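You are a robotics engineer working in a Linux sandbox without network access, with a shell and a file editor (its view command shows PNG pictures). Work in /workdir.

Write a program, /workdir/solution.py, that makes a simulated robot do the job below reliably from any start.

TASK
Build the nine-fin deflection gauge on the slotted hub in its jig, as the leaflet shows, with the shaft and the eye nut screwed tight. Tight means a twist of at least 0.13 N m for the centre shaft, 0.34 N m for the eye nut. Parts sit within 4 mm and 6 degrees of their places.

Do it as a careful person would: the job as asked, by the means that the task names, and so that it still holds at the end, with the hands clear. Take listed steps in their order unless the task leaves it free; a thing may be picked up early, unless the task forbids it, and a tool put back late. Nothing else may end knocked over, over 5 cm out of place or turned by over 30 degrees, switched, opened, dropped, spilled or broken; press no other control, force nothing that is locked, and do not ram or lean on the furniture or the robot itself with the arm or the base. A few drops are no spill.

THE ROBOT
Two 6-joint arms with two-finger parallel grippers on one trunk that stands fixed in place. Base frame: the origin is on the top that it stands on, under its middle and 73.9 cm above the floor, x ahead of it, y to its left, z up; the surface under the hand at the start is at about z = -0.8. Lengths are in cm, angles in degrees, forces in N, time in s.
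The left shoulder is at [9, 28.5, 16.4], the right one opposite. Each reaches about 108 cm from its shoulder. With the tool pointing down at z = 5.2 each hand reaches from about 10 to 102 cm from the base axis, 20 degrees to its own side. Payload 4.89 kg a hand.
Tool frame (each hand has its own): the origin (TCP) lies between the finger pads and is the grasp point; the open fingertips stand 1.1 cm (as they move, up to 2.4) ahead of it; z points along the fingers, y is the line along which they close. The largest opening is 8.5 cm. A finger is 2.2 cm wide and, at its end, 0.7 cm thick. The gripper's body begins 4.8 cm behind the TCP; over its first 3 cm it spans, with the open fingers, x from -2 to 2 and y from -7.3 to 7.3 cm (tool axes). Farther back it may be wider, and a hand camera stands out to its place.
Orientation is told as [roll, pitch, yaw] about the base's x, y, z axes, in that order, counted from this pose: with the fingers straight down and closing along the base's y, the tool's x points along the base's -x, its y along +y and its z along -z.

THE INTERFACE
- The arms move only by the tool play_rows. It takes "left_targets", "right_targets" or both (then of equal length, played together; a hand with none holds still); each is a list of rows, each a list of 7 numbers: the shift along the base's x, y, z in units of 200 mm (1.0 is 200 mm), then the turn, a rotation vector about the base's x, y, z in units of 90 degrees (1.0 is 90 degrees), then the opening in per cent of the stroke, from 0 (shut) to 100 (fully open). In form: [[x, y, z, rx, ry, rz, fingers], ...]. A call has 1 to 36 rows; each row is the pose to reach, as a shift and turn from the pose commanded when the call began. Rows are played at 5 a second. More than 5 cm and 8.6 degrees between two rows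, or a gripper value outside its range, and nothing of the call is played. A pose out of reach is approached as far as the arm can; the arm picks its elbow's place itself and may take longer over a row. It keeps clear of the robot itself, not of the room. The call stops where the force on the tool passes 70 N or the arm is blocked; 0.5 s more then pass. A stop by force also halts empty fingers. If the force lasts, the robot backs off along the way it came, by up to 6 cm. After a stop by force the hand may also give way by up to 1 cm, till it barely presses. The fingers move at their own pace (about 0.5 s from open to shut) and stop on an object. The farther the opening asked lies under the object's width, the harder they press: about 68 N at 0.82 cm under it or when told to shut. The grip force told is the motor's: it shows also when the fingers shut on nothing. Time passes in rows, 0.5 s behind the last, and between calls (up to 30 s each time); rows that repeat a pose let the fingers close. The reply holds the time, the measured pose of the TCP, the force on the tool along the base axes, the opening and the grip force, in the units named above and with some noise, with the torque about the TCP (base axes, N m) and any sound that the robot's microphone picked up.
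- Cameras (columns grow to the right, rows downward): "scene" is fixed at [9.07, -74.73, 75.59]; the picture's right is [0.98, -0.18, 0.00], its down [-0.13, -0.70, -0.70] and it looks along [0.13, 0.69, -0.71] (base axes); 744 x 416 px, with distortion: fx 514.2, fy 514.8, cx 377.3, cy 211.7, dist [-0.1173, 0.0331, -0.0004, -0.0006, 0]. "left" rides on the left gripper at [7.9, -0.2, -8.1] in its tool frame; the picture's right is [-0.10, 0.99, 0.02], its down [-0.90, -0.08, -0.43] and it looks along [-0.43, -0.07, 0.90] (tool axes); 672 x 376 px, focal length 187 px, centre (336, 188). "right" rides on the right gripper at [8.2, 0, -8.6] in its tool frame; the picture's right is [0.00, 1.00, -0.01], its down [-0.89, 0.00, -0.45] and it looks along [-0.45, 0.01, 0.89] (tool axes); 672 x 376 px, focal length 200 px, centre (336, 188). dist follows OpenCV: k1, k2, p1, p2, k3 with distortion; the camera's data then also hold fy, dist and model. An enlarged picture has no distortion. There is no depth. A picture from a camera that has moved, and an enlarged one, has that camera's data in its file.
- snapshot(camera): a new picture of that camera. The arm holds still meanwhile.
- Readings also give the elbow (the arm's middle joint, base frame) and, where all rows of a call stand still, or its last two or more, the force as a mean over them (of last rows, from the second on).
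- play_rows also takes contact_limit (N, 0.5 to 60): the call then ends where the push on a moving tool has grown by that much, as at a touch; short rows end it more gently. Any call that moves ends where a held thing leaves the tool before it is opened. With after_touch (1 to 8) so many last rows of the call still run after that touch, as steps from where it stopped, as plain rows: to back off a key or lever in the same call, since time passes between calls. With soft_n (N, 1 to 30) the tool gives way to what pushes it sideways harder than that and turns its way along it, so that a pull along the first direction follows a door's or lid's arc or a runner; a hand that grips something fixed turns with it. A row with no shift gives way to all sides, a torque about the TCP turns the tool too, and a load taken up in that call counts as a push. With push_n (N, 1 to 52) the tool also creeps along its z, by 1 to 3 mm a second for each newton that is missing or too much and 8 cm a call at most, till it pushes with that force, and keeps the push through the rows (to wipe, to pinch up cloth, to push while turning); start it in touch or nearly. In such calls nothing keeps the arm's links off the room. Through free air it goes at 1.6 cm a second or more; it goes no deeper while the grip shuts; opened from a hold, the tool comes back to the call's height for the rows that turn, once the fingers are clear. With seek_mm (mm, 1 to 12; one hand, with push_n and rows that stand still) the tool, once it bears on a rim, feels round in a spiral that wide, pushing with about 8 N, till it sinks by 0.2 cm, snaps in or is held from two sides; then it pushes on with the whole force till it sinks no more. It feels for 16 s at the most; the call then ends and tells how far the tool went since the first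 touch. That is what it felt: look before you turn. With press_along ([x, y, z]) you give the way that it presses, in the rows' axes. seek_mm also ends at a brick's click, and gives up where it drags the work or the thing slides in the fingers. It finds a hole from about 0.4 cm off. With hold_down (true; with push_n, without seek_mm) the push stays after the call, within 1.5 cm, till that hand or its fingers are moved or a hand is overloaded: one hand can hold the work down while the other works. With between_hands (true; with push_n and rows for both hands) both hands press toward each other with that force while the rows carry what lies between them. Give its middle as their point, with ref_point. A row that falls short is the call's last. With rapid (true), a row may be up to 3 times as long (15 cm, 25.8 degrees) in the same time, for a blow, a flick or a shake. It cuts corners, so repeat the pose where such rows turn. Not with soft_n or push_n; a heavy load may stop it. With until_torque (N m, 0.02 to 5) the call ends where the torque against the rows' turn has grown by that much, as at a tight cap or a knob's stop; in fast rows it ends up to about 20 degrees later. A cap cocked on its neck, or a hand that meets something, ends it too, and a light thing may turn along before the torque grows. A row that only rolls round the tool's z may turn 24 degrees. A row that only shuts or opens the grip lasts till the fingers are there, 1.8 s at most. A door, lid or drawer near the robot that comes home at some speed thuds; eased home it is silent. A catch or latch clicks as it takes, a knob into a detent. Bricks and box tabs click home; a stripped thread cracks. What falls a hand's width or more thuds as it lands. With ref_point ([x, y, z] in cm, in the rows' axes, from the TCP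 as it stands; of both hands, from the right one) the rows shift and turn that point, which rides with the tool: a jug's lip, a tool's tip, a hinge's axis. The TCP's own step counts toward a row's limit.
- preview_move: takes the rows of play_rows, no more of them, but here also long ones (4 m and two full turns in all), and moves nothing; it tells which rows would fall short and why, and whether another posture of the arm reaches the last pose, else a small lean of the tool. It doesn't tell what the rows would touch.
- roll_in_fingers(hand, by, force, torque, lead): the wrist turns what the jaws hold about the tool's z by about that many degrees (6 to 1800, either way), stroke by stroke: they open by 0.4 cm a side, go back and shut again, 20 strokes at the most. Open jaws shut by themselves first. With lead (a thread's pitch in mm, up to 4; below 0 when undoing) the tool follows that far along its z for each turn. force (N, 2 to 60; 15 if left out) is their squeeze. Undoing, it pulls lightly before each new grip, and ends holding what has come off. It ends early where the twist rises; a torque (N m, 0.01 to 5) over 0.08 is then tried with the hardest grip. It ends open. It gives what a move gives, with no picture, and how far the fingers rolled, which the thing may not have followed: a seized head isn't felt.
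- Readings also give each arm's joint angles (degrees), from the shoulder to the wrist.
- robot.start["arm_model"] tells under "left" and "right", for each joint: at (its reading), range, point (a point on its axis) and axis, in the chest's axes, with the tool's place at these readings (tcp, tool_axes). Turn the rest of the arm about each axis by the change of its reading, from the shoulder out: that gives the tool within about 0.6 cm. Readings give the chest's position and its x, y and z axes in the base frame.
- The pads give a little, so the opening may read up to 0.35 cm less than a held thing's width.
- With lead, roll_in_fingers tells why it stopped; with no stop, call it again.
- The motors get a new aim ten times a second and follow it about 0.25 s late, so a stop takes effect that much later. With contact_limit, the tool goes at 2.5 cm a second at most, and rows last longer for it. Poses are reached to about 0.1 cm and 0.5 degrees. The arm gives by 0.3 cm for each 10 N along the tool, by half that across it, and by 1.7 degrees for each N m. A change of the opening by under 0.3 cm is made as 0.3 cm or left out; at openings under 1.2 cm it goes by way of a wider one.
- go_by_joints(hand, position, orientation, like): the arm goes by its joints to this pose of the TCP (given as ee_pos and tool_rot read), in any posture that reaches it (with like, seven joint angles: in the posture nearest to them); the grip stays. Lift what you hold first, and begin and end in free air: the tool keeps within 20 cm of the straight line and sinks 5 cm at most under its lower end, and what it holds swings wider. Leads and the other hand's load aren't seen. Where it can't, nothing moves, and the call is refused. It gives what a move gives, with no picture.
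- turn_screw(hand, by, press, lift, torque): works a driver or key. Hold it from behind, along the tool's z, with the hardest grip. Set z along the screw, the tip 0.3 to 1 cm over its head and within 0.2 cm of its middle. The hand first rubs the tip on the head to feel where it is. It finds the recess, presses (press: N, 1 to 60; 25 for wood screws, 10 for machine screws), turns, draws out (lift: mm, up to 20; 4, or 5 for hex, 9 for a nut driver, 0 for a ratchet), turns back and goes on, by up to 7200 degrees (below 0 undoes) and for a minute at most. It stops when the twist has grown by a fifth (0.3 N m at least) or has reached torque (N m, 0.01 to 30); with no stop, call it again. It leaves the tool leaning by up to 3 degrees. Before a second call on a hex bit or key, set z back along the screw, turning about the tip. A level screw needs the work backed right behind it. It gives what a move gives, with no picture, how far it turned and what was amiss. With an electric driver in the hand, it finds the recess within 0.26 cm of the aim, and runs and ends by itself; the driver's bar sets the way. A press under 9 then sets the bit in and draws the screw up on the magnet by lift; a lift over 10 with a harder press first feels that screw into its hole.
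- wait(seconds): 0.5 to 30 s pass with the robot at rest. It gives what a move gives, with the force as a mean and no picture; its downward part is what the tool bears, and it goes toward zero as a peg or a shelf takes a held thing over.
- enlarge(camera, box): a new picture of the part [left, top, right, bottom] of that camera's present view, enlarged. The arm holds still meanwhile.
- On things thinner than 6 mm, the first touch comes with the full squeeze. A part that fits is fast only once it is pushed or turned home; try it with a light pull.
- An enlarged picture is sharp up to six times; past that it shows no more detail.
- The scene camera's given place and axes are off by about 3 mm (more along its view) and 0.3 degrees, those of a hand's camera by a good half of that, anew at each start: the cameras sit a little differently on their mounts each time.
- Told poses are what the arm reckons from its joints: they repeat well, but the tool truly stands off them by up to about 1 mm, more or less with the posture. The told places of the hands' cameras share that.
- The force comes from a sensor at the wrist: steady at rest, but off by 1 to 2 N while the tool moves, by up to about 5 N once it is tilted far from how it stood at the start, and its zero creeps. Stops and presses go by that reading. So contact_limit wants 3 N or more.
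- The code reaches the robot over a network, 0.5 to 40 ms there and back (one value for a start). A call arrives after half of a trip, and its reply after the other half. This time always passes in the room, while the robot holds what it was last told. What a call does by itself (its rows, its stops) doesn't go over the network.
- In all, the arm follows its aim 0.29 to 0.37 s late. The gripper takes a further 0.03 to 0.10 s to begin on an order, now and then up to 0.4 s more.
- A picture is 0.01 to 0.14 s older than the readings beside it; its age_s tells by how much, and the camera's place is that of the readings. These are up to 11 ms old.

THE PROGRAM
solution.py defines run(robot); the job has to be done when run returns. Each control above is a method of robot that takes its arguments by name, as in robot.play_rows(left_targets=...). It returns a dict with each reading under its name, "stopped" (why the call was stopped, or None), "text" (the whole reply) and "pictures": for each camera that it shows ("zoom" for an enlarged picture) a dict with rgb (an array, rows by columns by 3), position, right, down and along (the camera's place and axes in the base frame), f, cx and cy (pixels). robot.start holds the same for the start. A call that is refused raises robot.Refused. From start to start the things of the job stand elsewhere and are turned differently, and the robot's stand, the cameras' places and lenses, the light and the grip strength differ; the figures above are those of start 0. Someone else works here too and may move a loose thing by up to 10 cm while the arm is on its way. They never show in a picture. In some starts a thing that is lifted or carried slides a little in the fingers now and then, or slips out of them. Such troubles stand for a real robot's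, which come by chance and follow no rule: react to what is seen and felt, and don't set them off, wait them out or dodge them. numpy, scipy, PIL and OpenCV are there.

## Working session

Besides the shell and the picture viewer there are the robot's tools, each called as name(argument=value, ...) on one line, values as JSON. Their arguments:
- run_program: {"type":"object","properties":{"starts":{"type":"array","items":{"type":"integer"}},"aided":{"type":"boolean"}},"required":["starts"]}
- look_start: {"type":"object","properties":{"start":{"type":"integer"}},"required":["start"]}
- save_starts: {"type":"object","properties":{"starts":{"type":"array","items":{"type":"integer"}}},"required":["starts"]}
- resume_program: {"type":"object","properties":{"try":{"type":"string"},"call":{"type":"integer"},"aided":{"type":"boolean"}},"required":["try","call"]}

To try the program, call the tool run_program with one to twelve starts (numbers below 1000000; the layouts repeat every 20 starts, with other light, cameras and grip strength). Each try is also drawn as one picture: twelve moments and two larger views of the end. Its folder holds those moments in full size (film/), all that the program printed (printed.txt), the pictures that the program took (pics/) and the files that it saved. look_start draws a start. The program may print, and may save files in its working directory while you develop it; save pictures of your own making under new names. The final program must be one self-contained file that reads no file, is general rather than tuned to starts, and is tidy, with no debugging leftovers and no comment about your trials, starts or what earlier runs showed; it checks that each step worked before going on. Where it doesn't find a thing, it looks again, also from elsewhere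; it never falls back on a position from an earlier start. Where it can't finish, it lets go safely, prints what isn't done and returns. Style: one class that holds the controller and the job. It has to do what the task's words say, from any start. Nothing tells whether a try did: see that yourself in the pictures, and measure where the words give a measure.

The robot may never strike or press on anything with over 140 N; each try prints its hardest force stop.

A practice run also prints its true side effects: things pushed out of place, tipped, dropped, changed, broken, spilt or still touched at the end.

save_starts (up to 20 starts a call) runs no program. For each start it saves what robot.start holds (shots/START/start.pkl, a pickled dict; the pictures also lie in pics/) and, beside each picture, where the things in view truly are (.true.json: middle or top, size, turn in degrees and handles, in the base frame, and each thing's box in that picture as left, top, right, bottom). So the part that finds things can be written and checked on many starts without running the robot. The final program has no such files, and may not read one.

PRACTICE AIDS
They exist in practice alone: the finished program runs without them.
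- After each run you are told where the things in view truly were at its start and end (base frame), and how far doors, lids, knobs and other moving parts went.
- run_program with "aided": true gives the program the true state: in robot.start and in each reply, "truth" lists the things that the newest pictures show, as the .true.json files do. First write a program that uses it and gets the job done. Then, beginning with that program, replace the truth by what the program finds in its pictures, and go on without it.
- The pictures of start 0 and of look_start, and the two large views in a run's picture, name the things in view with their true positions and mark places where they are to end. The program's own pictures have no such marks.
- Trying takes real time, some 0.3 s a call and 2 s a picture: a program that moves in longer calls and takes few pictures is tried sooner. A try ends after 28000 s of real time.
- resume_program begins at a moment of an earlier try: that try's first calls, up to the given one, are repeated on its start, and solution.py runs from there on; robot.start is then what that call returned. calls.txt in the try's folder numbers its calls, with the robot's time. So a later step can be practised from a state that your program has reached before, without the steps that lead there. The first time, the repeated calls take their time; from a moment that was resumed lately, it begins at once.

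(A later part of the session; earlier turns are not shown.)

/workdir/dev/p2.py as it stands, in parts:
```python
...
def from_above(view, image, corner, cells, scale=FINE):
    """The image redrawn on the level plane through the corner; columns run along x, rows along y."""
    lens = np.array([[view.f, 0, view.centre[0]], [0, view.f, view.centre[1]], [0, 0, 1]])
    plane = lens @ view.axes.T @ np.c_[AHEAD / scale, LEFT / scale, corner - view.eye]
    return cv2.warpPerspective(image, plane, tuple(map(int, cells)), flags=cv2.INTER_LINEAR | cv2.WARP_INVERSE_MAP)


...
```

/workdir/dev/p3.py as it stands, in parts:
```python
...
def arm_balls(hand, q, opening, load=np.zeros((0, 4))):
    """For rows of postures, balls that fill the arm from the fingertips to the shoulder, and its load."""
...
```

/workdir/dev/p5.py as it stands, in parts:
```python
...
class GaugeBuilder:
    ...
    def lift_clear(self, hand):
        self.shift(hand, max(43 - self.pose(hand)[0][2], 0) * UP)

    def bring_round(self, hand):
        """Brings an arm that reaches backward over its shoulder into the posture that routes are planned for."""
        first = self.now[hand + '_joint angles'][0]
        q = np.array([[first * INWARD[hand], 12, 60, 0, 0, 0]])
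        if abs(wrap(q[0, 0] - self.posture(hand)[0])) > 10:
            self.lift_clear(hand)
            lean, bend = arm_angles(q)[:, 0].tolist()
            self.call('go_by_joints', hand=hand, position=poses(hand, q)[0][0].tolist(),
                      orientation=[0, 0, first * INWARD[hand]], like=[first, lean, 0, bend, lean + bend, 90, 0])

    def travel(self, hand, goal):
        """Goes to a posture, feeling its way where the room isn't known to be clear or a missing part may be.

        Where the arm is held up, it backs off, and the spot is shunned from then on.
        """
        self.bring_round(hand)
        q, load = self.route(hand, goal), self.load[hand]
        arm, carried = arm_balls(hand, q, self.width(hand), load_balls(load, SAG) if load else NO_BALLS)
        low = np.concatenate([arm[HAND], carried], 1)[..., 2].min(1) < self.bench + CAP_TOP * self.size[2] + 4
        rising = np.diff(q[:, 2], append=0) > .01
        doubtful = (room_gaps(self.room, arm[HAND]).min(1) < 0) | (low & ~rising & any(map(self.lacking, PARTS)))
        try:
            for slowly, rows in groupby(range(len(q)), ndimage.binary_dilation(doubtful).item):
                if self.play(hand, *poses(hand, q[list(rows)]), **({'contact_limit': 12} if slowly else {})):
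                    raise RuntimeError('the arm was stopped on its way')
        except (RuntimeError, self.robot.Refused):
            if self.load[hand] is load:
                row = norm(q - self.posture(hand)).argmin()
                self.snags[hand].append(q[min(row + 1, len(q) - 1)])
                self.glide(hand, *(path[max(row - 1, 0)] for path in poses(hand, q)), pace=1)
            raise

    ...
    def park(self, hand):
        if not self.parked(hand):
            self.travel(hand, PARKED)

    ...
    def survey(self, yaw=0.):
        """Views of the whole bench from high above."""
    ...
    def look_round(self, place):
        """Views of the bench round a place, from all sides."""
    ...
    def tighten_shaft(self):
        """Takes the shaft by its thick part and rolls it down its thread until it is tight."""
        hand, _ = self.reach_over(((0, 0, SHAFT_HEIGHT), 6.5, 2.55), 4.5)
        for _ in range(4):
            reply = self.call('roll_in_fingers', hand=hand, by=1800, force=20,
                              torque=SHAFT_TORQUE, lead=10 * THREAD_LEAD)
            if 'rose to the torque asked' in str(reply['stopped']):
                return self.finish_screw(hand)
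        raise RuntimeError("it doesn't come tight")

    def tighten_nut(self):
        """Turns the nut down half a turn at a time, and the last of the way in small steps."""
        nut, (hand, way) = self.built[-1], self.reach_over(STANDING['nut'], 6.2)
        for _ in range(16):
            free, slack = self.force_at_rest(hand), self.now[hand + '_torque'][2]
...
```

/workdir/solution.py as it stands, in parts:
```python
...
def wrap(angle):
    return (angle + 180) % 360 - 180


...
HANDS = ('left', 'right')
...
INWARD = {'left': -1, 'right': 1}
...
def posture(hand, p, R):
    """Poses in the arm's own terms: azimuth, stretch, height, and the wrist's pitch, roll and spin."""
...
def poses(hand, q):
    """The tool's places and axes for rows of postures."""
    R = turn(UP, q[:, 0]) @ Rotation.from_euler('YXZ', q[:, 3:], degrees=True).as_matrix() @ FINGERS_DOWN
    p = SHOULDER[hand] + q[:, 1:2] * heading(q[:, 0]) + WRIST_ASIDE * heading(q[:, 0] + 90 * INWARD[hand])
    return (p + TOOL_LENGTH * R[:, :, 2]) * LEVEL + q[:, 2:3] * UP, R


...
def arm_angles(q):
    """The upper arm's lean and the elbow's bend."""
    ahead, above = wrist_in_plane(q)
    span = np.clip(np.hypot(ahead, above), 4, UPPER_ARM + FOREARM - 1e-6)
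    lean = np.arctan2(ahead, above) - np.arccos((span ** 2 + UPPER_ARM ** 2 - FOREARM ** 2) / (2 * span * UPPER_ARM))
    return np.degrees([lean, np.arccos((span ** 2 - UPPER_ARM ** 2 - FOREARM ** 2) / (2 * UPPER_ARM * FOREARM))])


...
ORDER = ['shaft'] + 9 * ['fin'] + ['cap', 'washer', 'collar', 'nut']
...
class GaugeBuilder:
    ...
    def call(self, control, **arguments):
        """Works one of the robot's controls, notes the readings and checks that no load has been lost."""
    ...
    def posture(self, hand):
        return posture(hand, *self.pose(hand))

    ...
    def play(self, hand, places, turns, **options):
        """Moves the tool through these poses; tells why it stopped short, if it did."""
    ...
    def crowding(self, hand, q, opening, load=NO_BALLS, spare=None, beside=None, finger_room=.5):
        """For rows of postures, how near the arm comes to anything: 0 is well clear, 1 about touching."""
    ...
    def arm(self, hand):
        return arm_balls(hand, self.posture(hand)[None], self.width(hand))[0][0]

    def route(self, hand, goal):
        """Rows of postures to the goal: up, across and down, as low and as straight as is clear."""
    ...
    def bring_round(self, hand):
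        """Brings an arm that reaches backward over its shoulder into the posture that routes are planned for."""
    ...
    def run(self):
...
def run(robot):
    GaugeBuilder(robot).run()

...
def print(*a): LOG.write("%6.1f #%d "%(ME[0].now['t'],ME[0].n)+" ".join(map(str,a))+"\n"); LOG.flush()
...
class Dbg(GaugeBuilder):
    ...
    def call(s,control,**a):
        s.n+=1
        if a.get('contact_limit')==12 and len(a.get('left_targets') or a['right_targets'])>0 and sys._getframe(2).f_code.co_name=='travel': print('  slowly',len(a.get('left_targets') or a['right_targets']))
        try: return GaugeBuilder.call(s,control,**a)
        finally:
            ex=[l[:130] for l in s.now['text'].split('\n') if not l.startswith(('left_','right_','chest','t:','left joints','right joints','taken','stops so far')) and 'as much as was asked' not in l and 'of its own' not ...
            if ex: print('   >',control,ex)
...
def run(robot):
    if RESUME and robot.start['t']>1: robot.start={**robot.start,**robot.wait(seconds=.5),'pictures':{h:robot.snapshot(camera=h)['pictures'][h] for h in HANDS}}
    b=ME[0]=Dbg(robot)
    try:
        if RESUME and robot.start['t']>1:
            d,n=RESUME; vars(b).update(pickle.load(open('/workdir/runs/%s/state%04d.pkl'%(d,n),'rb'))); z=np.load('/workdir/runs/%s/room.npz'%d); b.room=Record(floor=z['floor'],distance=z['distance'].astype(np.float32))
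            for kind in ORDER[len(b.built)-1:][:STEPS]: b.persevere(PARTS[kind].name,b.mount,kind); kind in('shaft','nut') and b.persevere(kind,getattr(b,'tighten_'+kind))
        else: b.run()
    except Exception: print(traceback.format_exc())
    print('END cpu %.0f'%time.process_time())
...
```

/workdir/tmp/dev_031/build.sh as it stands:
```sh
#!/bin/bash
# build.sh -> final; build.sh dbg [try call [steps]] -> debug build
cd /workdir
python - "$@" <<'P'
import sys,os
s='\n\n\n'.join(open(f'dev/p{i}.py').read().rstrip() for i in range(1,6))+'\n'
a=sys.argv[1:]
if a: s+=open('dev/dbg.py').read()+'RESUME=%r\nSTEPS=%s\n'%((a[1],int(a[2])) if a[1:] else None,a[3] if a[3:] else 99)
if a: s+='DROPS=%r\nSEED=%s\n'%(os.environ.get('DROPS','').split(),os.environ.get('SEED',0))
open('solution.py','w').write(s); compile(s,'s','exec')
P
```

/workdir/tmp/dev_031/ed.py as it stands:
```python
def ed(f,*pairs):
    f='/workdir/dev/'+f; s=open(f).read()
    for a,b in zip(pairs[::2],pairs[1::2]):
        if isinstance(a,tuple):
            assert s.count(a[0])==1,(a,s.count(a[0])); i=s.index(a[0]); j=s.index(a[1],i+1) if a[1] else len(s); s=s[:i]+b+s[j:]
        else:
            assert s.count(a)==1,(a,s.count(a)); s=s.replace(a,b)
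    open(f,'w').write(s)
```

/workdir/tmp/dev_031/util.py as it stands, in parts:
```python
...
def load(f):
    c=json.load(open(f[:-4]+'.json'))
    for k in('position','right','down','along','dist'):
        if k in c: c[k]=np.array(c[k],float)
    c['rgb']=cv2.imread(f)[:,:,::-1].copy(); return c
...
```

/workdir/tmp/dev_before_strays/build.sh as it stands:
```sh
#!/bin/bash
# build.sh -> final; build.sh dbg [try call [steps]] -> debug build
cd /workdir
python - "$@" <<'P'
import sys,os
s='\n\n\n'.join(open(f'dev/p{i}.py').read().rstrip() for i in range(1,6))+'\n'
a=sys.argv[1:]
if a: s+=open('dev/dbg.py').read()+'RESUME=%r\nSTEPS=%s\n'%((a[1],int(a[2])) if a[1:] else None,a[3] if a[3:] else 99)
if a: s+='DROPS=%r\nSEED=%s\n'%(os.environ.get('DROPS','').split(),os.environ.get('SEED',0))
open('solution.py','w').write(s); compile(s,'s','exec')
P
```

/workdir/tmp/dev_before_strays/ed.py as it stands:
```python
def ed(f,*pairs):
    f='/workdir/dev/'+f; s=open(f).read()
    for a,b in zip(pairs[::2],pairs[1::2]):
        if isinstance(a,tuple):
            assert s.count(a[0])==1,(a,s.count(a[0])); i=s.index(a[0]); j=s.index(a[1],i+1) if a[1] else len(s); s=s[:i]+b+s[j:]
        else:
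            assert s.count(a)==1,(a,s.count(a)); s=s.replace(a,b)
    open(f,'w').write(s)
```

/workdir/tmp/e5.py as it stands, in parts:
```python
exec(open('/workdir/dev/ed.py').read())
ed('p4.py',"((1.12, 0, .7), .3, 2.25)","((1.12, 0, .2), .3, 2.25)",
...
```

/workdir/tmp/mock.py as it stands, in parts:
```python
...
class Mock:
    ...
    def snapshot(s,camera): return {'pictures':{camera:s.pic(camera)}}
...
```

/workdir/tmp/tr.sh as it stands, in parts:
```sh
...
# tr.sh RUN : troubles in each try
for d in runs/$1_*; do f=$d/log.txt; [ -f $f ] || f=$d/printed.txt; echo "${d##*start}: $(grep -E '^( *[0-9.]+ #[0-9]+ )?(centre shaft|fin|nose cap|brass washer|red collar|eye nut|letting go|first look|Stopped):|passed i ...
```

```bash
cd /workdir && d=$(ls -d runs/* | tail -1); echo $d; grep -n go_by $d/calls.txt; grep -vE "truth|stock size|slowly|twist" $d/log.txt | sed -E 's/^ *[0-9.]+ //; s/ +/ /g' | cut -c1-170 | head -50
```

```text
runs/035_start425
500:500 1006.4 s go_by_joints
505:505 1016.8 s go_by_joints
#374 MOUNT washer 12 cpu 1
#374 plan right cost 1.18 [ 65. 21. 2. 17. -11. -147.] cam -0.2
#377 > play_rows ['the right forearm leant on something, up to 41 N', 'stopped in row 11 (right hand): the arm was blocked (forearm on something outside); the commanded p
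#378 > play_rows ['the right forearm leant on something, up to 13 N']
#378 brass washer: the arm was stopped on its way
#379 MOUNT washer 12 cpu 1
#379 plan right cost 1.08 [ 65. 21. 2. 17. -11. -147.] cam -0.2
#384 measure 0.05 washer at [ 3.82 -25.81 -0.05] tilt 0.0 yaw 0
#384 brass washer: it isn't where it seemed to be
#385 MOUNT washer 12 cpu 2
#396 detect washer 1 -> 1 best left 0.69
#396 1.24 washer at [ 6.33 -30.59 -0.04] tilt 0.0 yaw 0
#396 brass washer: neither hand can get at it
#397 MOUNT washer 12 cpu 3
#455 detect washer 1 -> 1 best left 0.48
#455 1.18 washer at [ 6.35 -30.56 0.06] tilt 0.0 yaw 0
#455 brass washer: neither hand can get at it
#456 MOUNT washer 12 cpu 6
#468 detect washer 1 -> 1 best left 1.12
#468 1.18 washer at [ 44.34 -37.87 2.47] tilt 0.0 yaw 0
#468 plan right cost 0.32 [-14. 36. 5. 0. 0. -26.] cam -0.8
#470 measure 0.18 washer at [ 45.43 -38.45 2.47] tilt 0.0 yaw 0
#470 brass washer: it isn't where it seemed to be
#471 MOUNT washer 12 cpu 8
#483 detect washer 1 -> 1 best left 1.22
#483 1.13 washer at [ 8.48 -30.75 2.51] tilt 0.0 yaw 0
#483 brass washer: neither hand can get at it
#484 MOUNT washer 12 cpu 10
#542 detect washer 1 -> 1 best left 0.52
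#542 1.22 washer at [ 6.29 -30.67 -0.03] tilt 0.0 yaw 0
#542 brass washer: neither hand can get at it
#543 MOUNT washer 12 cpu 16
#601 detect washer 1 -> 1 best left 0.63
#601 1.11 washer at [ 6.3 -30.62 0.11] tilt 0.0 yaw 0
#601 brass washer: neither hand can get at it
#602 MOUNT washer 12 cpu 22
#660 detect washer 1 -> 0 best left 1.18
#672 detect washer 1 -> 1 best left 1.15
#672 1.18 washer at [ 44.35 -37.86 2.46] tilt 0.0 yaw 0
#672 plan right cost 0.32 [-14. 36. 5. 0. 0. -26.] cam -0.8
#674 measure 0.18 washer at [ 45.41 -38.47 2.46] tilt 0.0 yaw 0
#674 brass washer: it isn't where it seemed to be
#675 MOUNT washer 12 cpu 28
#686 detect washer 1 -> 1 best left 1.24
#686 1.15 washer at [ 8.48 -30.7 2.5 ] tilt 0.0 yaw 0
#686 brass washer: neither hand can get at it
#687 Traceback (most recent call last):
 File "solution.py", line 1996, in run
 for kind in ORDER[len(b.built)-1:][:STEPS]: b.persevere(PARTS[kind].name,b.mount,kind); kind in('shaft','nut') and b.persevere(kind,getattr(b,'tighten_'+kind))
 ~~~~~~~~~~~^^^^^^^^^^^^^^^^^^^^^^^^^^^^^^^
```

```bash
cd /workdir && python - <<'P'
s=open('/workdir/solution.py').read()
i=s.index("            for kind in ORDER[len(b.built)-1:]"); j=s.index("\n",i)
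s=s[:i]+'''            show=lambda t:print(t,b.now['right_joint angles'],b.posture('right').round(),b.now['right_elbow'],b.arm('right')[57].round())
            show('flipped'); b.bring_round('right'); show('round'); print(b.now['text'][-400:])
            cv2.imwrite('s0.png',robot.snapshot(camera='scene')['pictures']['scene']['rgb'][:,:,::-1])
            q=b.route('right',np.array([55,15,16,0,0,0.])); print(q.round()[:,:3].tolist(),b.crowding('right',q,8.5).round(1))
            for r in q[:14]:
                st=b.play('right',*poses('right',r[None])); show('row')
                if st: break
            cv2.imwrite('s1.png',robot.snapshot(camera='scene')['pictures']['scene']['rgb'][:,:,::-1])'''+s[j:]
open('/workdir/solution.py','w').write(s); compile(s,'s','exec')
P
python - <<'P'
import pickle,glob
for n in range(20):
    s=pickle.load(open(f'/workdir/shots/{n}/start.pkl','rb'))
    for h in ('left','right'):
        if abs(s[h+'_joint angles'][0])>50: print(n,h,s[h+'_joint angles'],s[h+'_ee_pos'],s[h+'_elbow'])
print([j['range'] for j in s['arm_model']['right']['joints']] if 'joints' in s['arm_model']['right'] else s['arm_model']['right'].keys())
P
```

```text
dict_keys(['at', 'range', 'point', 'axis', 'slides', 'tcp', 'tool_axes'])
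```

resume_program(try="034_start425", call=495)

```text
start 425: the program ran to its end; ended at 1015 s after 16 calls; force stops 0; side effects: none; picture: runs/036_start425/film.png
truly, at the start (base frame, cm): gauge fin middle [37.5, -38.8, 7.2], turned -4.0 degrees; gauge fin middle [37.8, -35.0, 7.2], turned -4.0 degrees; gauge fin middle [38.0, -31.2, 7.2], turned -4.0 degrees; gauge fin middle [38.3, -27.4, 7.2], turned -4.0 degrees; gauge fin middle [38.6, -23.5, 7.2], turned -4.0 degrees; gauge fin middle [19.2, -33.2, 7.2], turned -153.0 degrees; gauge fin middle [21.0, -36.7, 7.2], turned -153.0 degrees; gauge fin middle [22.7, -40.1, 7.2], turned -153.0 degrees; gauge fin middle [24.4, -43.5, 7.2], turned -153.0 degrees; nose cap middle [18.9, 12.3, 1.7], turned 95.0 degrees; brass washer middle [4.0, -25.8, 0.0], turned 125.0 degrees; red collar middle [45.3, -39.5, 0.2], turned 48.0 degrees; centre shaft middle [47.9, 2.1, 8.8], turned -87.0 degrees; eye nut middle [13.2, -18.4, 0.7], turned -83.0 degrees; bar code scanner middle [55.8, 18.1, 8.2], turned -79.0 degrees; parts board middle [45.6, 7.6, 1.0], turned 112.0 degrees
truly, at the end (base frame, cm): gauge fin middle [24.2, -7.3, 10.7], turned -179.0 degrees; gauge fin middle [27.7, -3.0, 10.7], turned 101.0 degrees; gauge fin middle [25.2, -4.5, 10.7], turned 141.0 degrees; gauge fin middle [30.6, -10.8, 10.7], turned -59.0 degrees; gauge fin middle [25.3, -10.0, 10.7], turned -139.0 degrees; gauge fin middle [27.8, -11.4, 10.7], turned -99.0 degrees; gauge fin middle [32.4, -5.6, 10.7], turned 21.0 degrees; gauge fin middle [30.5, -3.4, 10.7], turned 62.0 degrees; nose cap middle [28.5, -7.2, 17.8], turned 77.0 degrees; brass washer middle [6.3, -30.7, 0.0], turned 135.0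 degrees; red collar middle [45.3, -39.5, 0.2], turned 48.0 degrees; centre shaft middle [28.5, -7.2, 14.3], turned -55.0 degrees; eye nut middle [13.2, -18.4, 0.7], turned -83.0 degrees; alcohol spray trigger middle [28.1, -64.6, 16.2], turned to -0.0 degrees (shut 0.0, open 20.0); fin holder middle [23.0, -37.8, 1.0], turned -63.0 degrees; fin holder middle [36.8, -31.1, 1.0], turned 86.0 degrees
truly, parts that move: alcohol spray trigger turns from 0 (shut) to 20 (open) degrees: -0 at the start, -0 to -0 on the way, -0 at the end
```

```bash
cd /workdir && d=$(ls -d runs/* | tail -1); cat $d/log.txt | sed -E 's/^ *[0-9.]+ //; s/ +/ /g; s/\.0\b//g' | cut -c1-700 | head -40; python -c "
import cv2,numpy as np
cv2.imwrite('tmp/a.png',np.hstack([cv2.imread('$d/s%d.png'%i) for i in (0,1)]))"
```

```text
#374 flipped [-71.3, -14.2, 0, 1.2, -13.3, 89.7, -71] [-2. 9. 72. -0. 0. 1.] [3.29, -31.91, 57.6] [ 1. -28. 37. 5.]
#376 round [-155.1, -45.9, 0, 58.5, 12.4, 90.2, -83.9] [-72. 12. 60. 0. 0. 1.] [33.91, -29.8, 45.99] [ 16. -27. 35. 5.]
#376 ]
right_ee_pos: [22.51, -49.04, 60.01]
right_tool_rot: [0.2, 0.2, -71.2]
right_contact_force: [-0.2, 0.2, 0.4]
right_torque: [-0.01, -0.07, 0]
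right_grip_width: 8.51
right_grasp_force: 0.1
right_joint angles: [-155.1, -45.9, 0, 58.5, 12.4, 90.2, -83.9]
right_elbow: [33.91, -29.8, 45.99]
chest position: [-0, -0.01, 16.4]
chest axes: [[1, -0.0001, 0], [0.0001, 1, 0], [0, 0, 1]]
#376 [[-72, 12, 60], [-64, 12, 58], [-57, 12, 55], [-49, 12, 53], [-42, 13, 50], [-35, 13, 48], [-27, 13, 45], [-20, 13, 43], [-12, 13, 40], [-5, 14, 38], [3, 14, 36], [10, 14, 33], [18, 14, 31], [25, 14, 28], [33, 14, 26], [40, 15, 23], [48, 15, 21], [55, 15, 18], [55, 15, 18], [55, 15, 16], [55, 15, 16]] [0. 0. 0. 0. 0. 0. 0. 0. 0. 0. 0. 0. 0. 0. 0. 0. 0. 0. 0. 0.5 0.5]
#377 row [-155, -45.9, 0, 58.5, 12.5, 90.1, -83.9] [-72. 12. 60. 0. 0. 0.] [34.01, -29.7, 45.99] [ 16. -27. 35. 5.]
#378 row [-148.5, -49.5, 0, 64.7, 14.9, 90.1, -84.5] [-64. 12. 58. 0. 0. 0.] [33.89, -25.71, 44.01] [ 13. -26. 34. 5.]
#379 row [-141.7, -53, 0, 70.5, 17.2, 90.1, -85.1] [-57. 12. 55. 0. 0. 0.] [33.09, -21.49, 42] [ 11. -24. 34. 5.]
#380 row [-135.4, -56.6, 0, 75.8, 19.2, 90, -86.7] [-49. 13. 53. 0. 0. 0.] [31.69, -17.61, 39.81] [ 8. -23. 33. 5.]
#381 row [-128.4, -59.6, 0, 80.7, 20.9, 90, -86.9] [-42. 12. 50. 0. 0. 1.] [29.32, -13.68, 37.9] [ 5. -23. 33. 5.]
#382 row [-122.9, -62.8, 0, 85.1, 22, 90.6, -88.8] [-35. 13. 48. 1. 0. 1.] [27.09, -10.6, 35.79] [ 2. -23. 32. 5.]
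#383 row [-115.3, -65.9, 0, 89.7, 23.6, 90, -88.4] [-27. 13. 45. 0. 0. 0.] [23.21, -7.2, 33.69] [ -1. -23. 32. 5.]
#384 row [-108.4, -69, 0, 94.1, 24.9, 90, -89.3] [-20. 13. 43. 0. 0. 1.] [19.18, -4.6, 31.7] [ -3. -24. 31. 5.]
#385 > play_rows ['the right upper arm leant on something, up to 34 N', 'stopped in row 1 (right hand): the arm was blocked (upper arm on something outside); the commanded pose is now the measured one']
#385 row [-107.5, -68.2, 0, 93, 24.6, 90.2, -90.2] [-19. 13. 44. 0. 0. 2.] [18.5, -4.6, 32.18] [ -4. -24. 31. 5.]
#385 END cpu 1
```

```bash
cd /workdir && grep -l go_by runs/*/calls.txt | cut -d/ -f2 | tr '\n' ' '; python - <<'P'
import pickle
s=pickle.load(open('/workdir/shots/0/start.pkl','rb')); print(s['arm_model']['right']['range'],s['arm_model']['left']['range'])
s=open('/workdir/solution.py').read()
i=s.index("            show('flipped')"); j=s.index("        else: b.run()")
s=s[:i]+'''            show('flipped')
            def goto(az,st,z,flip=False):
                q=np.array([[az,st,z,0,0,0.]]); lean,bend=arm_angles(q*(1,-1,1,1,1,1) if flip else q)[:,0].tolist(); d=2*np.degrees(np.arctan2(st,13.4))*flip
                like=[az-d,lean,0,bend,lean+bend,90,-d]
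                try: b.call('go_by_joints',hand='right',position=poses('right',q)[0][0].tolist(),orientation=[0,0,az],like=like); show('%s like %s ->'%((round(az),st,z,flip),np.round(like)))
                except robot.Refused as e: print((az,st,z,flip),'refused',str(e)[:200])
            for az in (0,40,-20,20,80):
              for f in (lambda j:(j,12,60),lambda j:((j+az)/2,12,60),lambda j:(az,12,60)):
                goto(az,10,64); goto(az,10,64,True); goto(*f(b.now['right_joint angles'][0])); print('--')
'''+s[j:]
s=s.replace(",b.now['right_elbow'],b.arm('right')[57].round())",")")
open('/workdir/solution.py','w').write(s); compile(s,'s','exec')
P
```

```text
009_start11 014_start105 017_start105 018_start105 019_start105 035_start425 036_start425 [[-170.0, 170.0], [-95.0, 112.0], [0.0, 0.0], [2.0, 164.0], [-66.0, 273.0], [-170.0, 170.0], [-175.0, 175.0]] [[-170.0, 170.0], [-95.0, 112.0], [0.0, 0.0], [2.0, 164.0], [-66.0, 273.0], [-170.0, 170.0], [-175.0, 175.0]]
```

resume_program(try="034_start425", call=495)

```text
start 425: the program ran to its end; ended at 1077 s after 48 calls; force stops 0; side effects: none; picture: runs/037_start425/film.png
truly, at the start (base frame, cm): gauge fin middle [37.5, -38.8, 7.2], turned -4.0 degrees; gauge fin middle [37.8, -35.0, 7.2], turned -4.0 degrees; gauge fin middle [38.0, -31.2, 7.2], turned -4.0 degrees; gauge fin middle [38.3, -27.4, 7.2], turned -4.0 degrees; gauge fin middle [38.6, -23.5, 7.2], turned -4.0 degrees; gauge fin middle [19.2, -33.2, 7.2], turned -153.0 degrees; gauge fin middle [21.0, -36.7, 7.2], turned -153.0 degrees; gauge fin middle [22.7, -40.1, 7.2], turned -153.0 degrees; gauge fin middle [24.4, -43.5, 7.2], turned -153.0 degrees; nose cap middle [18.9, 12.3, 1.7], turned 95.0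 degrees; brass washer middle [4.0, -25.8, 0.0], turned 125.0 degrees; red collar middle [45.3, -39.5, 0.2], turned 48.0 degrees; centre shaft middle [47.9, 2.1, 8.8], turned -87.0 degrees; eye nut middle [13.2, -18.4, 0.7], turned -83.0 degrees; bar code scanner middle [55.8, 18.1, 8.2], turned -79.0 degrees; parts board middle [45.6, 7.6, 1.0], turned 112.0 degrees
truly, at the end (base frame, cm): gauge fin middle [32.4, -8.6, 10.7], turned -19.0 degrees; gauge fin middle [24.2, -7.2, 10.7], turned -179.0 degrees; gauge fin middle [27.7, -3.0, 10.7], turned 101.0 degrees; gauge fin middle [25.3, -4.5, 10.7], turned 141.0 degrees; gauge fin middle [30.6, -10.8, 10.7], turned -59.0 degrees; gauge fin middle [25.3, -10.0, 10.7], turned -140.0 degrees; gauge fin middle [27.8, -11.4, 10.7], turned -100.0 degrees; gauge fin middle [32.5, -5.7, 10.7], turned 20.0 degrees; gauge fin middle [30.5, -3.5, 10.7], turned 61.0 degrees; nose cap middle [28.5, -7.2, 17.8], turned 76.0 degrees; brass washer middle [6.3, -30.7, 0.0], turned 135.0 degrees; red collar middle [45.3, -39.5, 0.2], turned 48.0 degrees; centre shaft middle [28.5, -7.2, 14.3], turned -56.0 degrees; eye nut middle [13.2, -18.4, 0.7], turned -83.0 degrees
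```

```bash
cd /workdir && d=$(ls -d runs/* | tail -1); cat $d/log.txt | sed -E 's/^ *[0-9.]+ #[0-9]+ //; s/ +/ /g; s/\.[0-9]*//g; s/,//g; s/ \[[^][]*\]$//' | cut -c1-200 | head -62
```

```text
flipped [-71 -14 0 1 -13 89 -71]
(0 10 64 False) like [ 0 -27 0 57 30 90 -0] -> [-73 -38 0 48 9 90 -73]
(0 10 64 True) like [-73 -39 0 48 10 90 -73] -> [-73 -38 0 48 9 90 -73]
(-73 12 60 False) like [-73 -31 0 68 37 90 -0] -> [-73 -30 0 67 37 90 0]
--
(0 10 64 False) like [ 0 -27 0 57 30 90 -0] -> [0 -27 0 57 29 90 0]
(0 10 64 True) like [-73 -39 0 48 10 90 -73] -> [0 -27 0 57 29 90 0]
(0 12 60 False) like [ 0 -31 0 68 37 90 -0] -> [0 -30 0 67 37 90 0]
--
(0 10 64 False) like [ 0 -27 0 57 30 90 -0] -> [0 -27 0 57 29 90 0]
(0 10 64 True) like [-73 -39 0 48 10 90 -73] -> [0 -27 0 56 29 90 0]
(0 12 60 False) like [ 0 -31 0 68 37 90 -0] -> [0 -30 0 67 37 90 0]
--
(40 10 64 False) like [ 40 -27 0 57 30 90 -0] -> [40 -27 0 57 30 90 -0]
(40 10 64 True) like [-33 -39 0 48 10 90 -73] -> [40 -27 0 57 29 90 0]
(40 12 60 False) like [ 40 -31 0 68 37 90 -0] -> [40 -30 0 67 37 90 0]
--
(40 10 64 False) like [ 40 -27 0 57 30 90 -0] -> [40 -27 0 57 29 90 -0]
(40 10 64 True) like [-33 -39 0 48 10 90 -73] -> [40 -27 0 57 29 90 0]
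(40 12 60 False) like [ 40 -31 0 68 37 90 -0] -> [40 -30 0 67 37 90 0]
--
(40 10 64 False) like [ 40 -27 0 57 30 90 -0] -> [39 -27 0 57 29 90 -0]
(40 10 64 True) like [-33 -39 0 48 10 90 -73] -> [40 -27 0 57 29 90 0]
(40 12 60 False) like [ 40 -31 0 68 37 90 -0] -> [40 -30 0 67 37 90 0]
--
(-20 10 64 False) like [-20 -27 0 57 30 90 -0] -> [-20 -27 0 57 29 90 -0]
(-20 10 64 True) like [-93 -39 0 48 10 90 -73] -> [-19 -27 0 56 29 90 0]
(-20 12 60 False) like [-20 -31 0 68 37 90 -0] -> [-19 -30 0 67 37 90 0]
--
(-20 10 64 False) like [-20 -27 0 57 30 90 -0] -> [-20 -27 0 57 29 90 -0]
(-20 10 64 True) like [-93 -39 0 48 10 90 -73] -> [-19 -27 0 57 29 90 0]
(-20 12 60 False) like [-20 -31 0 68 37 90 -0] -> [-19 -30 0 67 37 90 0]
--
(-20 10 64 False) like [-20 -27 0 57 30 90 -0] -> [-19 -27 0 57 29 90 0]
(-20 10 64 True) like [-93 -39 0 48 10 90 -73] -> [-19 -27 0 56 29 90 0]
(-20 12 60 False) like [-20 -31 0 68 37 90 -0] -> [-19 -30 0 67 37 90 0]
--
(20 10 64 False) like [ 20 -27 0 57 30 90 -0] -> [19 -27 0 57 30 90 -0]
(20 10 64 True) like [-53 -39 0 48 10 90 -73] -> [20 -27 0 57 29 90 0]
(20 12 60 False) like [ 20 -31 0 68 37 90 -0] -> [20 -30 0 67 37 90 0]
--
(20 10 64 False) like [ 20 -27 0 57 30 90 -0] -> [20 -27 0 57 29 90 0]
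(20 10 64 True) like [-53 -39 0 48 10 90 -73] -> [20 -27 0 57 29 90 0]
(20 12 60 False) like [ 20 -31 0 68 37 90 -0] -> [19 -30 0 67 37 90 -0]
--
(20 10 64 False) like [ 20 -27 0 57 30 90 -0] -> [19 -27 0 57 29 90 -0]
(20 10 64 True) like [-53 -39 0 48 10 90 -73] -> [20 -27 0 57 29 90 0]
(20 12 60 False) like [ 20 -31 0 68 37 90 -0] -> [20 -30 0 67 37 90 0]
--
(80 10 64 False) like [ 80 -27 0 57 30 90 -0] -> [80 -27 0 57 29 90 0]
(80 10 64 True) like [ 7 -39 0 48 10 90 -73] -> [79 -27 0 57 29 90 0]
(80 12 60 False) like [ 80 -31 0 68 37 90 -0] -> [80 -30 0 67 37 89 0]
--
(80 10 64 False) like [ 80 -27 0 57 30 90 -0] -> [80 -27 0 57 30 90 0]
(80 10 64 True) like [ 7 -39 0 48 10 90 -73] -> [80 -27 0 57 29 90 0]
(80 12 60 False) like [ 80 -31 0 68 37 90 -0] -> [79 -30 0 67 37 89 0]
--
(80 10 64 False) like [ 80 -27 0 57 30 90 -0] -> [79 -27 0 57 30 90 0]
(80 10 64 True) like [ 7 -39 0 48 10 90 -73] -> [80 -27 0 57 30 90 0]
(80 12 60 False) like [ 80 -31 0 68 37 90 -0] -> [80 -30 0 67 37 89 0]
--
END cpu 1
```

```bash
cd /workdir && python - <<'P'
exec(open('/workdir/dev/ed.py').read())
ed('p5.py',
('''        first = self.now[hand + '_joint angles'][0]''','''
    def travel('''),
'''        for _ in range(4):
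            first = self.now[hand + '_joint angles'][0]
            q = np.array([[first * INWARD[hand], 12, 60, 0, 0, 0]])
            if abs(wrap(q[0, 0] - self.posture(hand)[0])) < 10:
                return
            self.lift_clear(hand)
            lean, bend = arm_angles(q)[:, 0].tolist()
            self.call('go_by_joints', hand=hand, position=poses(hand, q)[0][0].tolist(),
                      orientation=[0, 0, first * INWARD[hand]], like=[first, lean, 0, bend, lean + bend, 90, 0])
        raise RuntimeError("the arm can't be brought round")
''')
P
dev/build.sh dbg 032_start425 374; python - <<'P'
s=open('/workdir/solution.py').read()
i=s.index("            for kind in ORDER[len(b.built)-1:]"); j=s.index("\n",i)
s=s[:i]+'''            b.kind='washer'; b.survey(); print(b.now['right_joint angles'])
            for place in ((6,-30),(16,-36),(10,29),(19,42)): b.look_round(np.r_[place,0.]); print(place,b.now['right_joint angles'],b.now['left_joint angles'])
            for h in HANDS: b.park(h)
            print(b.now['right_joint angles'],b.now['left_joint angles'])'''+s[j:]
open('/workdir/solution.py','w').write(s); compile(s,'s','exec')
P
```

```text
(no output)
```

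resume_program(try="034_start425", call=495)

```text
start 425: the program ran to its end; ended at 1097 s after 95 calls; force stops 0; side effects: none; picture: runs/038_start425/film.png
truly, at the start (base frame, cm): gauge fin middle [37.5, -38.8, 7.2], turned -4.0 degrees; gauge fin middle [37.8, -35.0, 7.2], turned -4.0 degrees; gauge fin middle [38.0, -31.2, 7.2], turned -4.0 degrees; gauge fin middle [38.3, -27.4, 7.2], turned -4.0 degrees; gauge fin middle [38.6, -23.5, 7.2], turned -4.0 degrees; gauge fin middle [19.2, -33.2, 7.2], turned -153.0 degrees; gauge fin middle [21.0, -36.7, 7.2], turned -153.0 degrees; gauge fin middle [22.7, -40.1, 7.2], turned -153.0 degrees; gauge fin middle [24.4, -43.5, 7.2], turned -153.0 degrees; nose cap middle [18.9, 12.3, 1.7], turned 95.0 degrees; brass washer middle [4.0, -25.8, 0.0], turned 125.0 degrees; red collar middle [45.3, -39.5, 0.2], turned 48.0 degrees; centre shaft middle [47.9, 2.1, 8.8], turned -87.0 degrees; eye nut middle [13.2, -18.4, 0.7], turned -83.0 degrees; bar code scanner middle [55.8, 18.1, 8.2], turned -79.0 degrees; parts board middle [45.6, 7.6, 1.0], turned 112.0 degrees
truly, at the end (base frame, cm): gauge fin middle [32.4, -8.6, 10.7], turned -19.0 degrees; gauge fin middle [24.2, -7.2, 10.7], turned -179.0 degrees; gauge fin middle [27.7, -3.0, 10.7], turned 101.0 degrees; gauge fin middle [25.3, -4.5, 10.7], turned 141.0 degrees; gauge fin middle [30.6, -10.8, 10.7], turned -59.0 degrees; gauge fin middle [25.3, -10.0, 10.7], turned -140.0 degrees; gauge fin middle [27.8, -11.4, 10.7], turned -100.0 degrees; gauge fin middle [32.5, -5.7, 10.7], turned 20.0 degrees; gauge fin middle [30.5, -3.5, 10.7], turned 61.0 degrees; nose cap middle [28.5, -7.2, 17.8], turned 76.0 degrees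; brass washer middle [6.3, -30.7, 0.0], turned 135.0 degrees; red collar middle [45.3, -39.5, 0.2], turned 48.0 degrees; centre shaft middle [28.5, -7.2, 14.3], turned -56.0 degrees; eye nut middle [13.2, -18.4, 0.7], turned -83.0 degrees
truly, parts that move: alcohol spray trigger turns from 0 (shut) to 20 (open) degrees: -0 at the start, -0 to -0 on the way, -0 at the end
```

```bash
cd /workdir && d=$(ls -d runs/* | tail -1); grep go_by $d/calls.txt; grep -v truth $d/log.txt | cut -c1-200 | head -20
```

```text
529 1024.5 s go_by_joints
531 1028.0 s go_by_joints
1046.7 #436 [25.0, -30.5, 0.0, 104.0, 73.5, 89.9, 25.1]
1054.8 #438    > play_rows ['left hand out of reach, approached as far as the arm can: row 20 (row 20: the arm would meet the other arm; short by 0.5 cm and 1.']
1056.0 #440    > play_rows ['left hand out of reach, approached as far as the arm can: row 2 (row 2: the arm would meet the other arm; short by 0.6 cm and 0.0 ']
1057.2 #442    > play_rows ['left hand out of reach, approached as far as the arm can: row 2 (row 2: the arm would meet the other arm; short by 0.6 cm and 0.0 ']
1058.4 #444    > play_rows ['left hand out of reach, approached as far as the arm can: row 2 (row 2: the arm would meet the other arm; short by 0.6 cm and 0.0 ']
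1059.7 #446    > play_rows ['left hand out of reach, approached as far as the arm can: row 2 (row 2: the arm would meet the other arm; short by 0.6 cm and 0.0 ']
1059.7 #447 (6, -30) [-0.5, -12.0, 0.0, 24.8, 12.8, 89.9, -0.9] [74.9, 9.7, 0.0, 51.0, 74.1, 86.5, 165.0]
1079.0 #458 (16, -36) [58.7, -37.6, 0.0, 78.7, 41.4, 103.8, -91.1] [-0.4, -11.7, 0.0, 24.4, 12.4, 90.0, -0.6]
1095.6 #465    > play_rows ['the left forearm leant on something, up to 65 N', 'hardest press of base, trunk or arm so far: 43 N', 'stopped in row 7 (left hand): the arm was blocked (forearm on someth
1096.7 #466    > play_rows ['hardest press of base, trunk or arm so far: 43 N']
1096.7 #466 Traceback (most recent call last):
  File "solution.py", line 2000, in run
    for place in ((6,-30),(16,-36),(10,29),(19,42)): b.look_round(np.r_[place,0.]); print(place,b.now['right_joint angles'],b.now['left_joint angles'])
                                                     ~~~~~~~~~~~~^^^^^^^^^^^^^^^^^
  File "solution.py", line 1970, in look_round
  File "solution.py", line 1463, in look_round
    self.stand_off(hand, point, [view.eye - point for view in views], 32)
    ~~~~~~~~~~~~~~^^^^^^^^^^^^^^^^^^^^^^^^^^^^^^^^^^^^^^^^^^^^^^^^^^^^^^^
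  File "solution.py", line 1404, in stand_off
    self.travel(hand, min(options, key=lambda option: option[0])[1])
```

```bash
cd /workdir && export OMP_NUM_THREADS=1 && d=runs/038_start425; grep "#465 " $d/log.txt | cut -c1-400; cat > tmp/w3.py <<'P'
import glob,re,sys,pickle,json,os
exec('\n'.join(open(f'/workdir/dev/p{i}.py').read() for i in range(1,6)))
S=pickle.load(open('/workdir/runs/032_start425/state0374.pkl','rb'))
F=sorted(glob.glob('/workdir/runs/038_start425/pics/*.json'),key=lambda f:int(os.path.basename(f).split('_')[0]))
for f,h in zip(F[-8:],['right']*5+['left']*3):
    q=json.load(open(f)); A=np.stack([q['right'],q['down'],q['along']],1); c=S['camera'][h]; R=A@c.axes.T
    p=np.array(q['position'])-R@c.eye; Q=posture(h,p,R); print(h,Q.round(),arm_angles(Q[None]).round().T,arm_balls(h,Q[None],8.5)[0][0][[50,53,57,58]].round().tolist())
P
python tmp/w3.py; cp $(ls $d/film/*.png | tail -1) tmp/a.png; python -c "
import cv2
im=cv2.imread('$d/film.png'); cv2.imwrite('tmp/a.png',im[400:])"
```

```text
1095.6 #465    > play_rows ['the left forearm leant on something, up to 65 N', 'hardest press of base, trunk or arm so far: 43 N', 'stopped in row 7 (left hand): the arm was blocked (forearm on something outside); the commanded pose is now the measured one']
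right [59. 30. 56. 19. -2. 23.] [[-14.  65.]] [[8.0, -40.0, 68.0, 4.0], [-2.0, -49.0, 58.0, 6.0], [-8.0, -39.0, 37.0, 5.0], [-9.0, -41.0, 44.0, 5.0]]
right [-40.  17.  35.  14.  -2.  10.] [[-44. 113.]] [[-4.0, -33.0, 53.0, 4.0], [-15.0, -21.0, 47.0, 6.0], [4.0, -22.0, 32.0, 5.0], [-0.0, -19.0, 37.0, 5.0]]
right [-40.  17.  35.  14.  -2.  10.] [[-44. 113.]] [[-4.0, -33.0, 53.0, 4.0], [-15.0, -21.0, 47.0, 6.0], [4.0, -22.0, 32.0, 5.0], [-0.0, -19.0, 37.0, 5.0]]
right [ 25.  17.  35.   6. -13.  64.] [[-44. 115.]] [[-6.0, -48.0, 52.0, 4.0], [-22.0, -52.0, 47.0, 6.0], [-13.0, -36.0, 32.0, 5.0], [-18.0, -38.0, 37.0, 5.0]]
right [ 25.  17.  35.   6. -13.  64.] [[-44. 115.]] [[-6.0, -48.0, 52.0, 4.0], [-22.0, -52.0, 47.0, 6.0], [-13.0, -36.0, 32.0, 5.0], [-18.0, -38.0, 37.0, 5.0]]
left [ -84.   72.   56.    1.   12. -118.] [[44.  0.]] [[10.0, -1.0, 61.0, 4.0], [6.0, 12.0, 47.0, 6.0], [-6.0, 26.0, 32.0, 5.0], [-6.0, 21.0, 37.0, 5.0]]
left [31. 10. 35. 14.  0. -1.] [[-53. 114.]] [[-10.0, 32.0, 50.0, 4.0], [-22.0, 22.0, 42.0, 6.0], [-1.0, 21.0, 29.0, 5.0], [-6.0, 19.0, 34.0, 5.0]]
left [-52.  23.  35.  11.   9. -37.] [[-35. 112.]] [[1.0, 48.0, 55.0, 4.0], [-11.0, 60.0, 51.0, 6.0], [-12.0, 43.0, 34.0, 5.0], [-15.0, 46.0, 40.0, 5.0]]
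```

View /workdir/tmp/a.png

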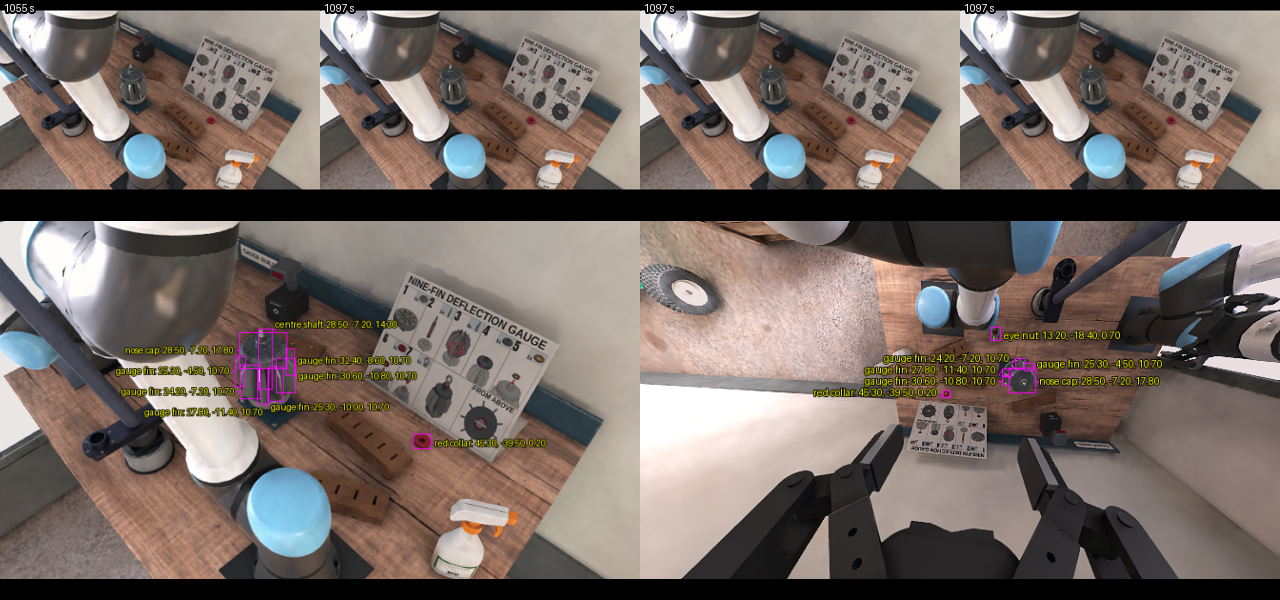

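```bash
cd /workdir && export OMP_NUM_THREADS=1 && cat > tmp/w4.py <<'P'
import glob,re,sys,pickle,json,os
exec('\n'.join(open(f'/workdir/dev/p{i}.py').read() for i in range(1,6)))
ims=[]
for d in sorted(glob.glob('/workdir/runs/03[12]_*'),key=lambda d:int(d[-3:])%20):
    S=pickle.load(open(sorted(glob.glob(d+'/state*'))[0],'rb'))
    _,O,_=pickle.load(open(sorted(glob.glob(d+'/stock*'))[0],'rb'))
    v=Record(**O[0]); v.rgb=cv2.imdecode(v.rgb,1)
    im=from_above(v,v.rgb,np.array([-60,30,-73.9]),(150*2,110*2),2)[:,:,::-1].copy()
    im=np.uint8(255*(im/255)**.6)
    for y in (60,70,80,90,100): cv2.line(im,(0,(y-30)*2),(300,(y-30)*2),(0,255,255) if y==80 else (255,255,0),1)
    cv2.line(im,(120,0),(120,220),(0,0,255),1); cv2.putText(im,d[-3:],(2,14),0,.5,(0,255,255)); ims.append(im)
cv2.imwrite('/workdir/tmp/a.png',np.vstack([np.hstack(ims[i:i+5]) for i in range(0,20,5)]))
P
python tmp/w4.py
```

```text
(no output)
```

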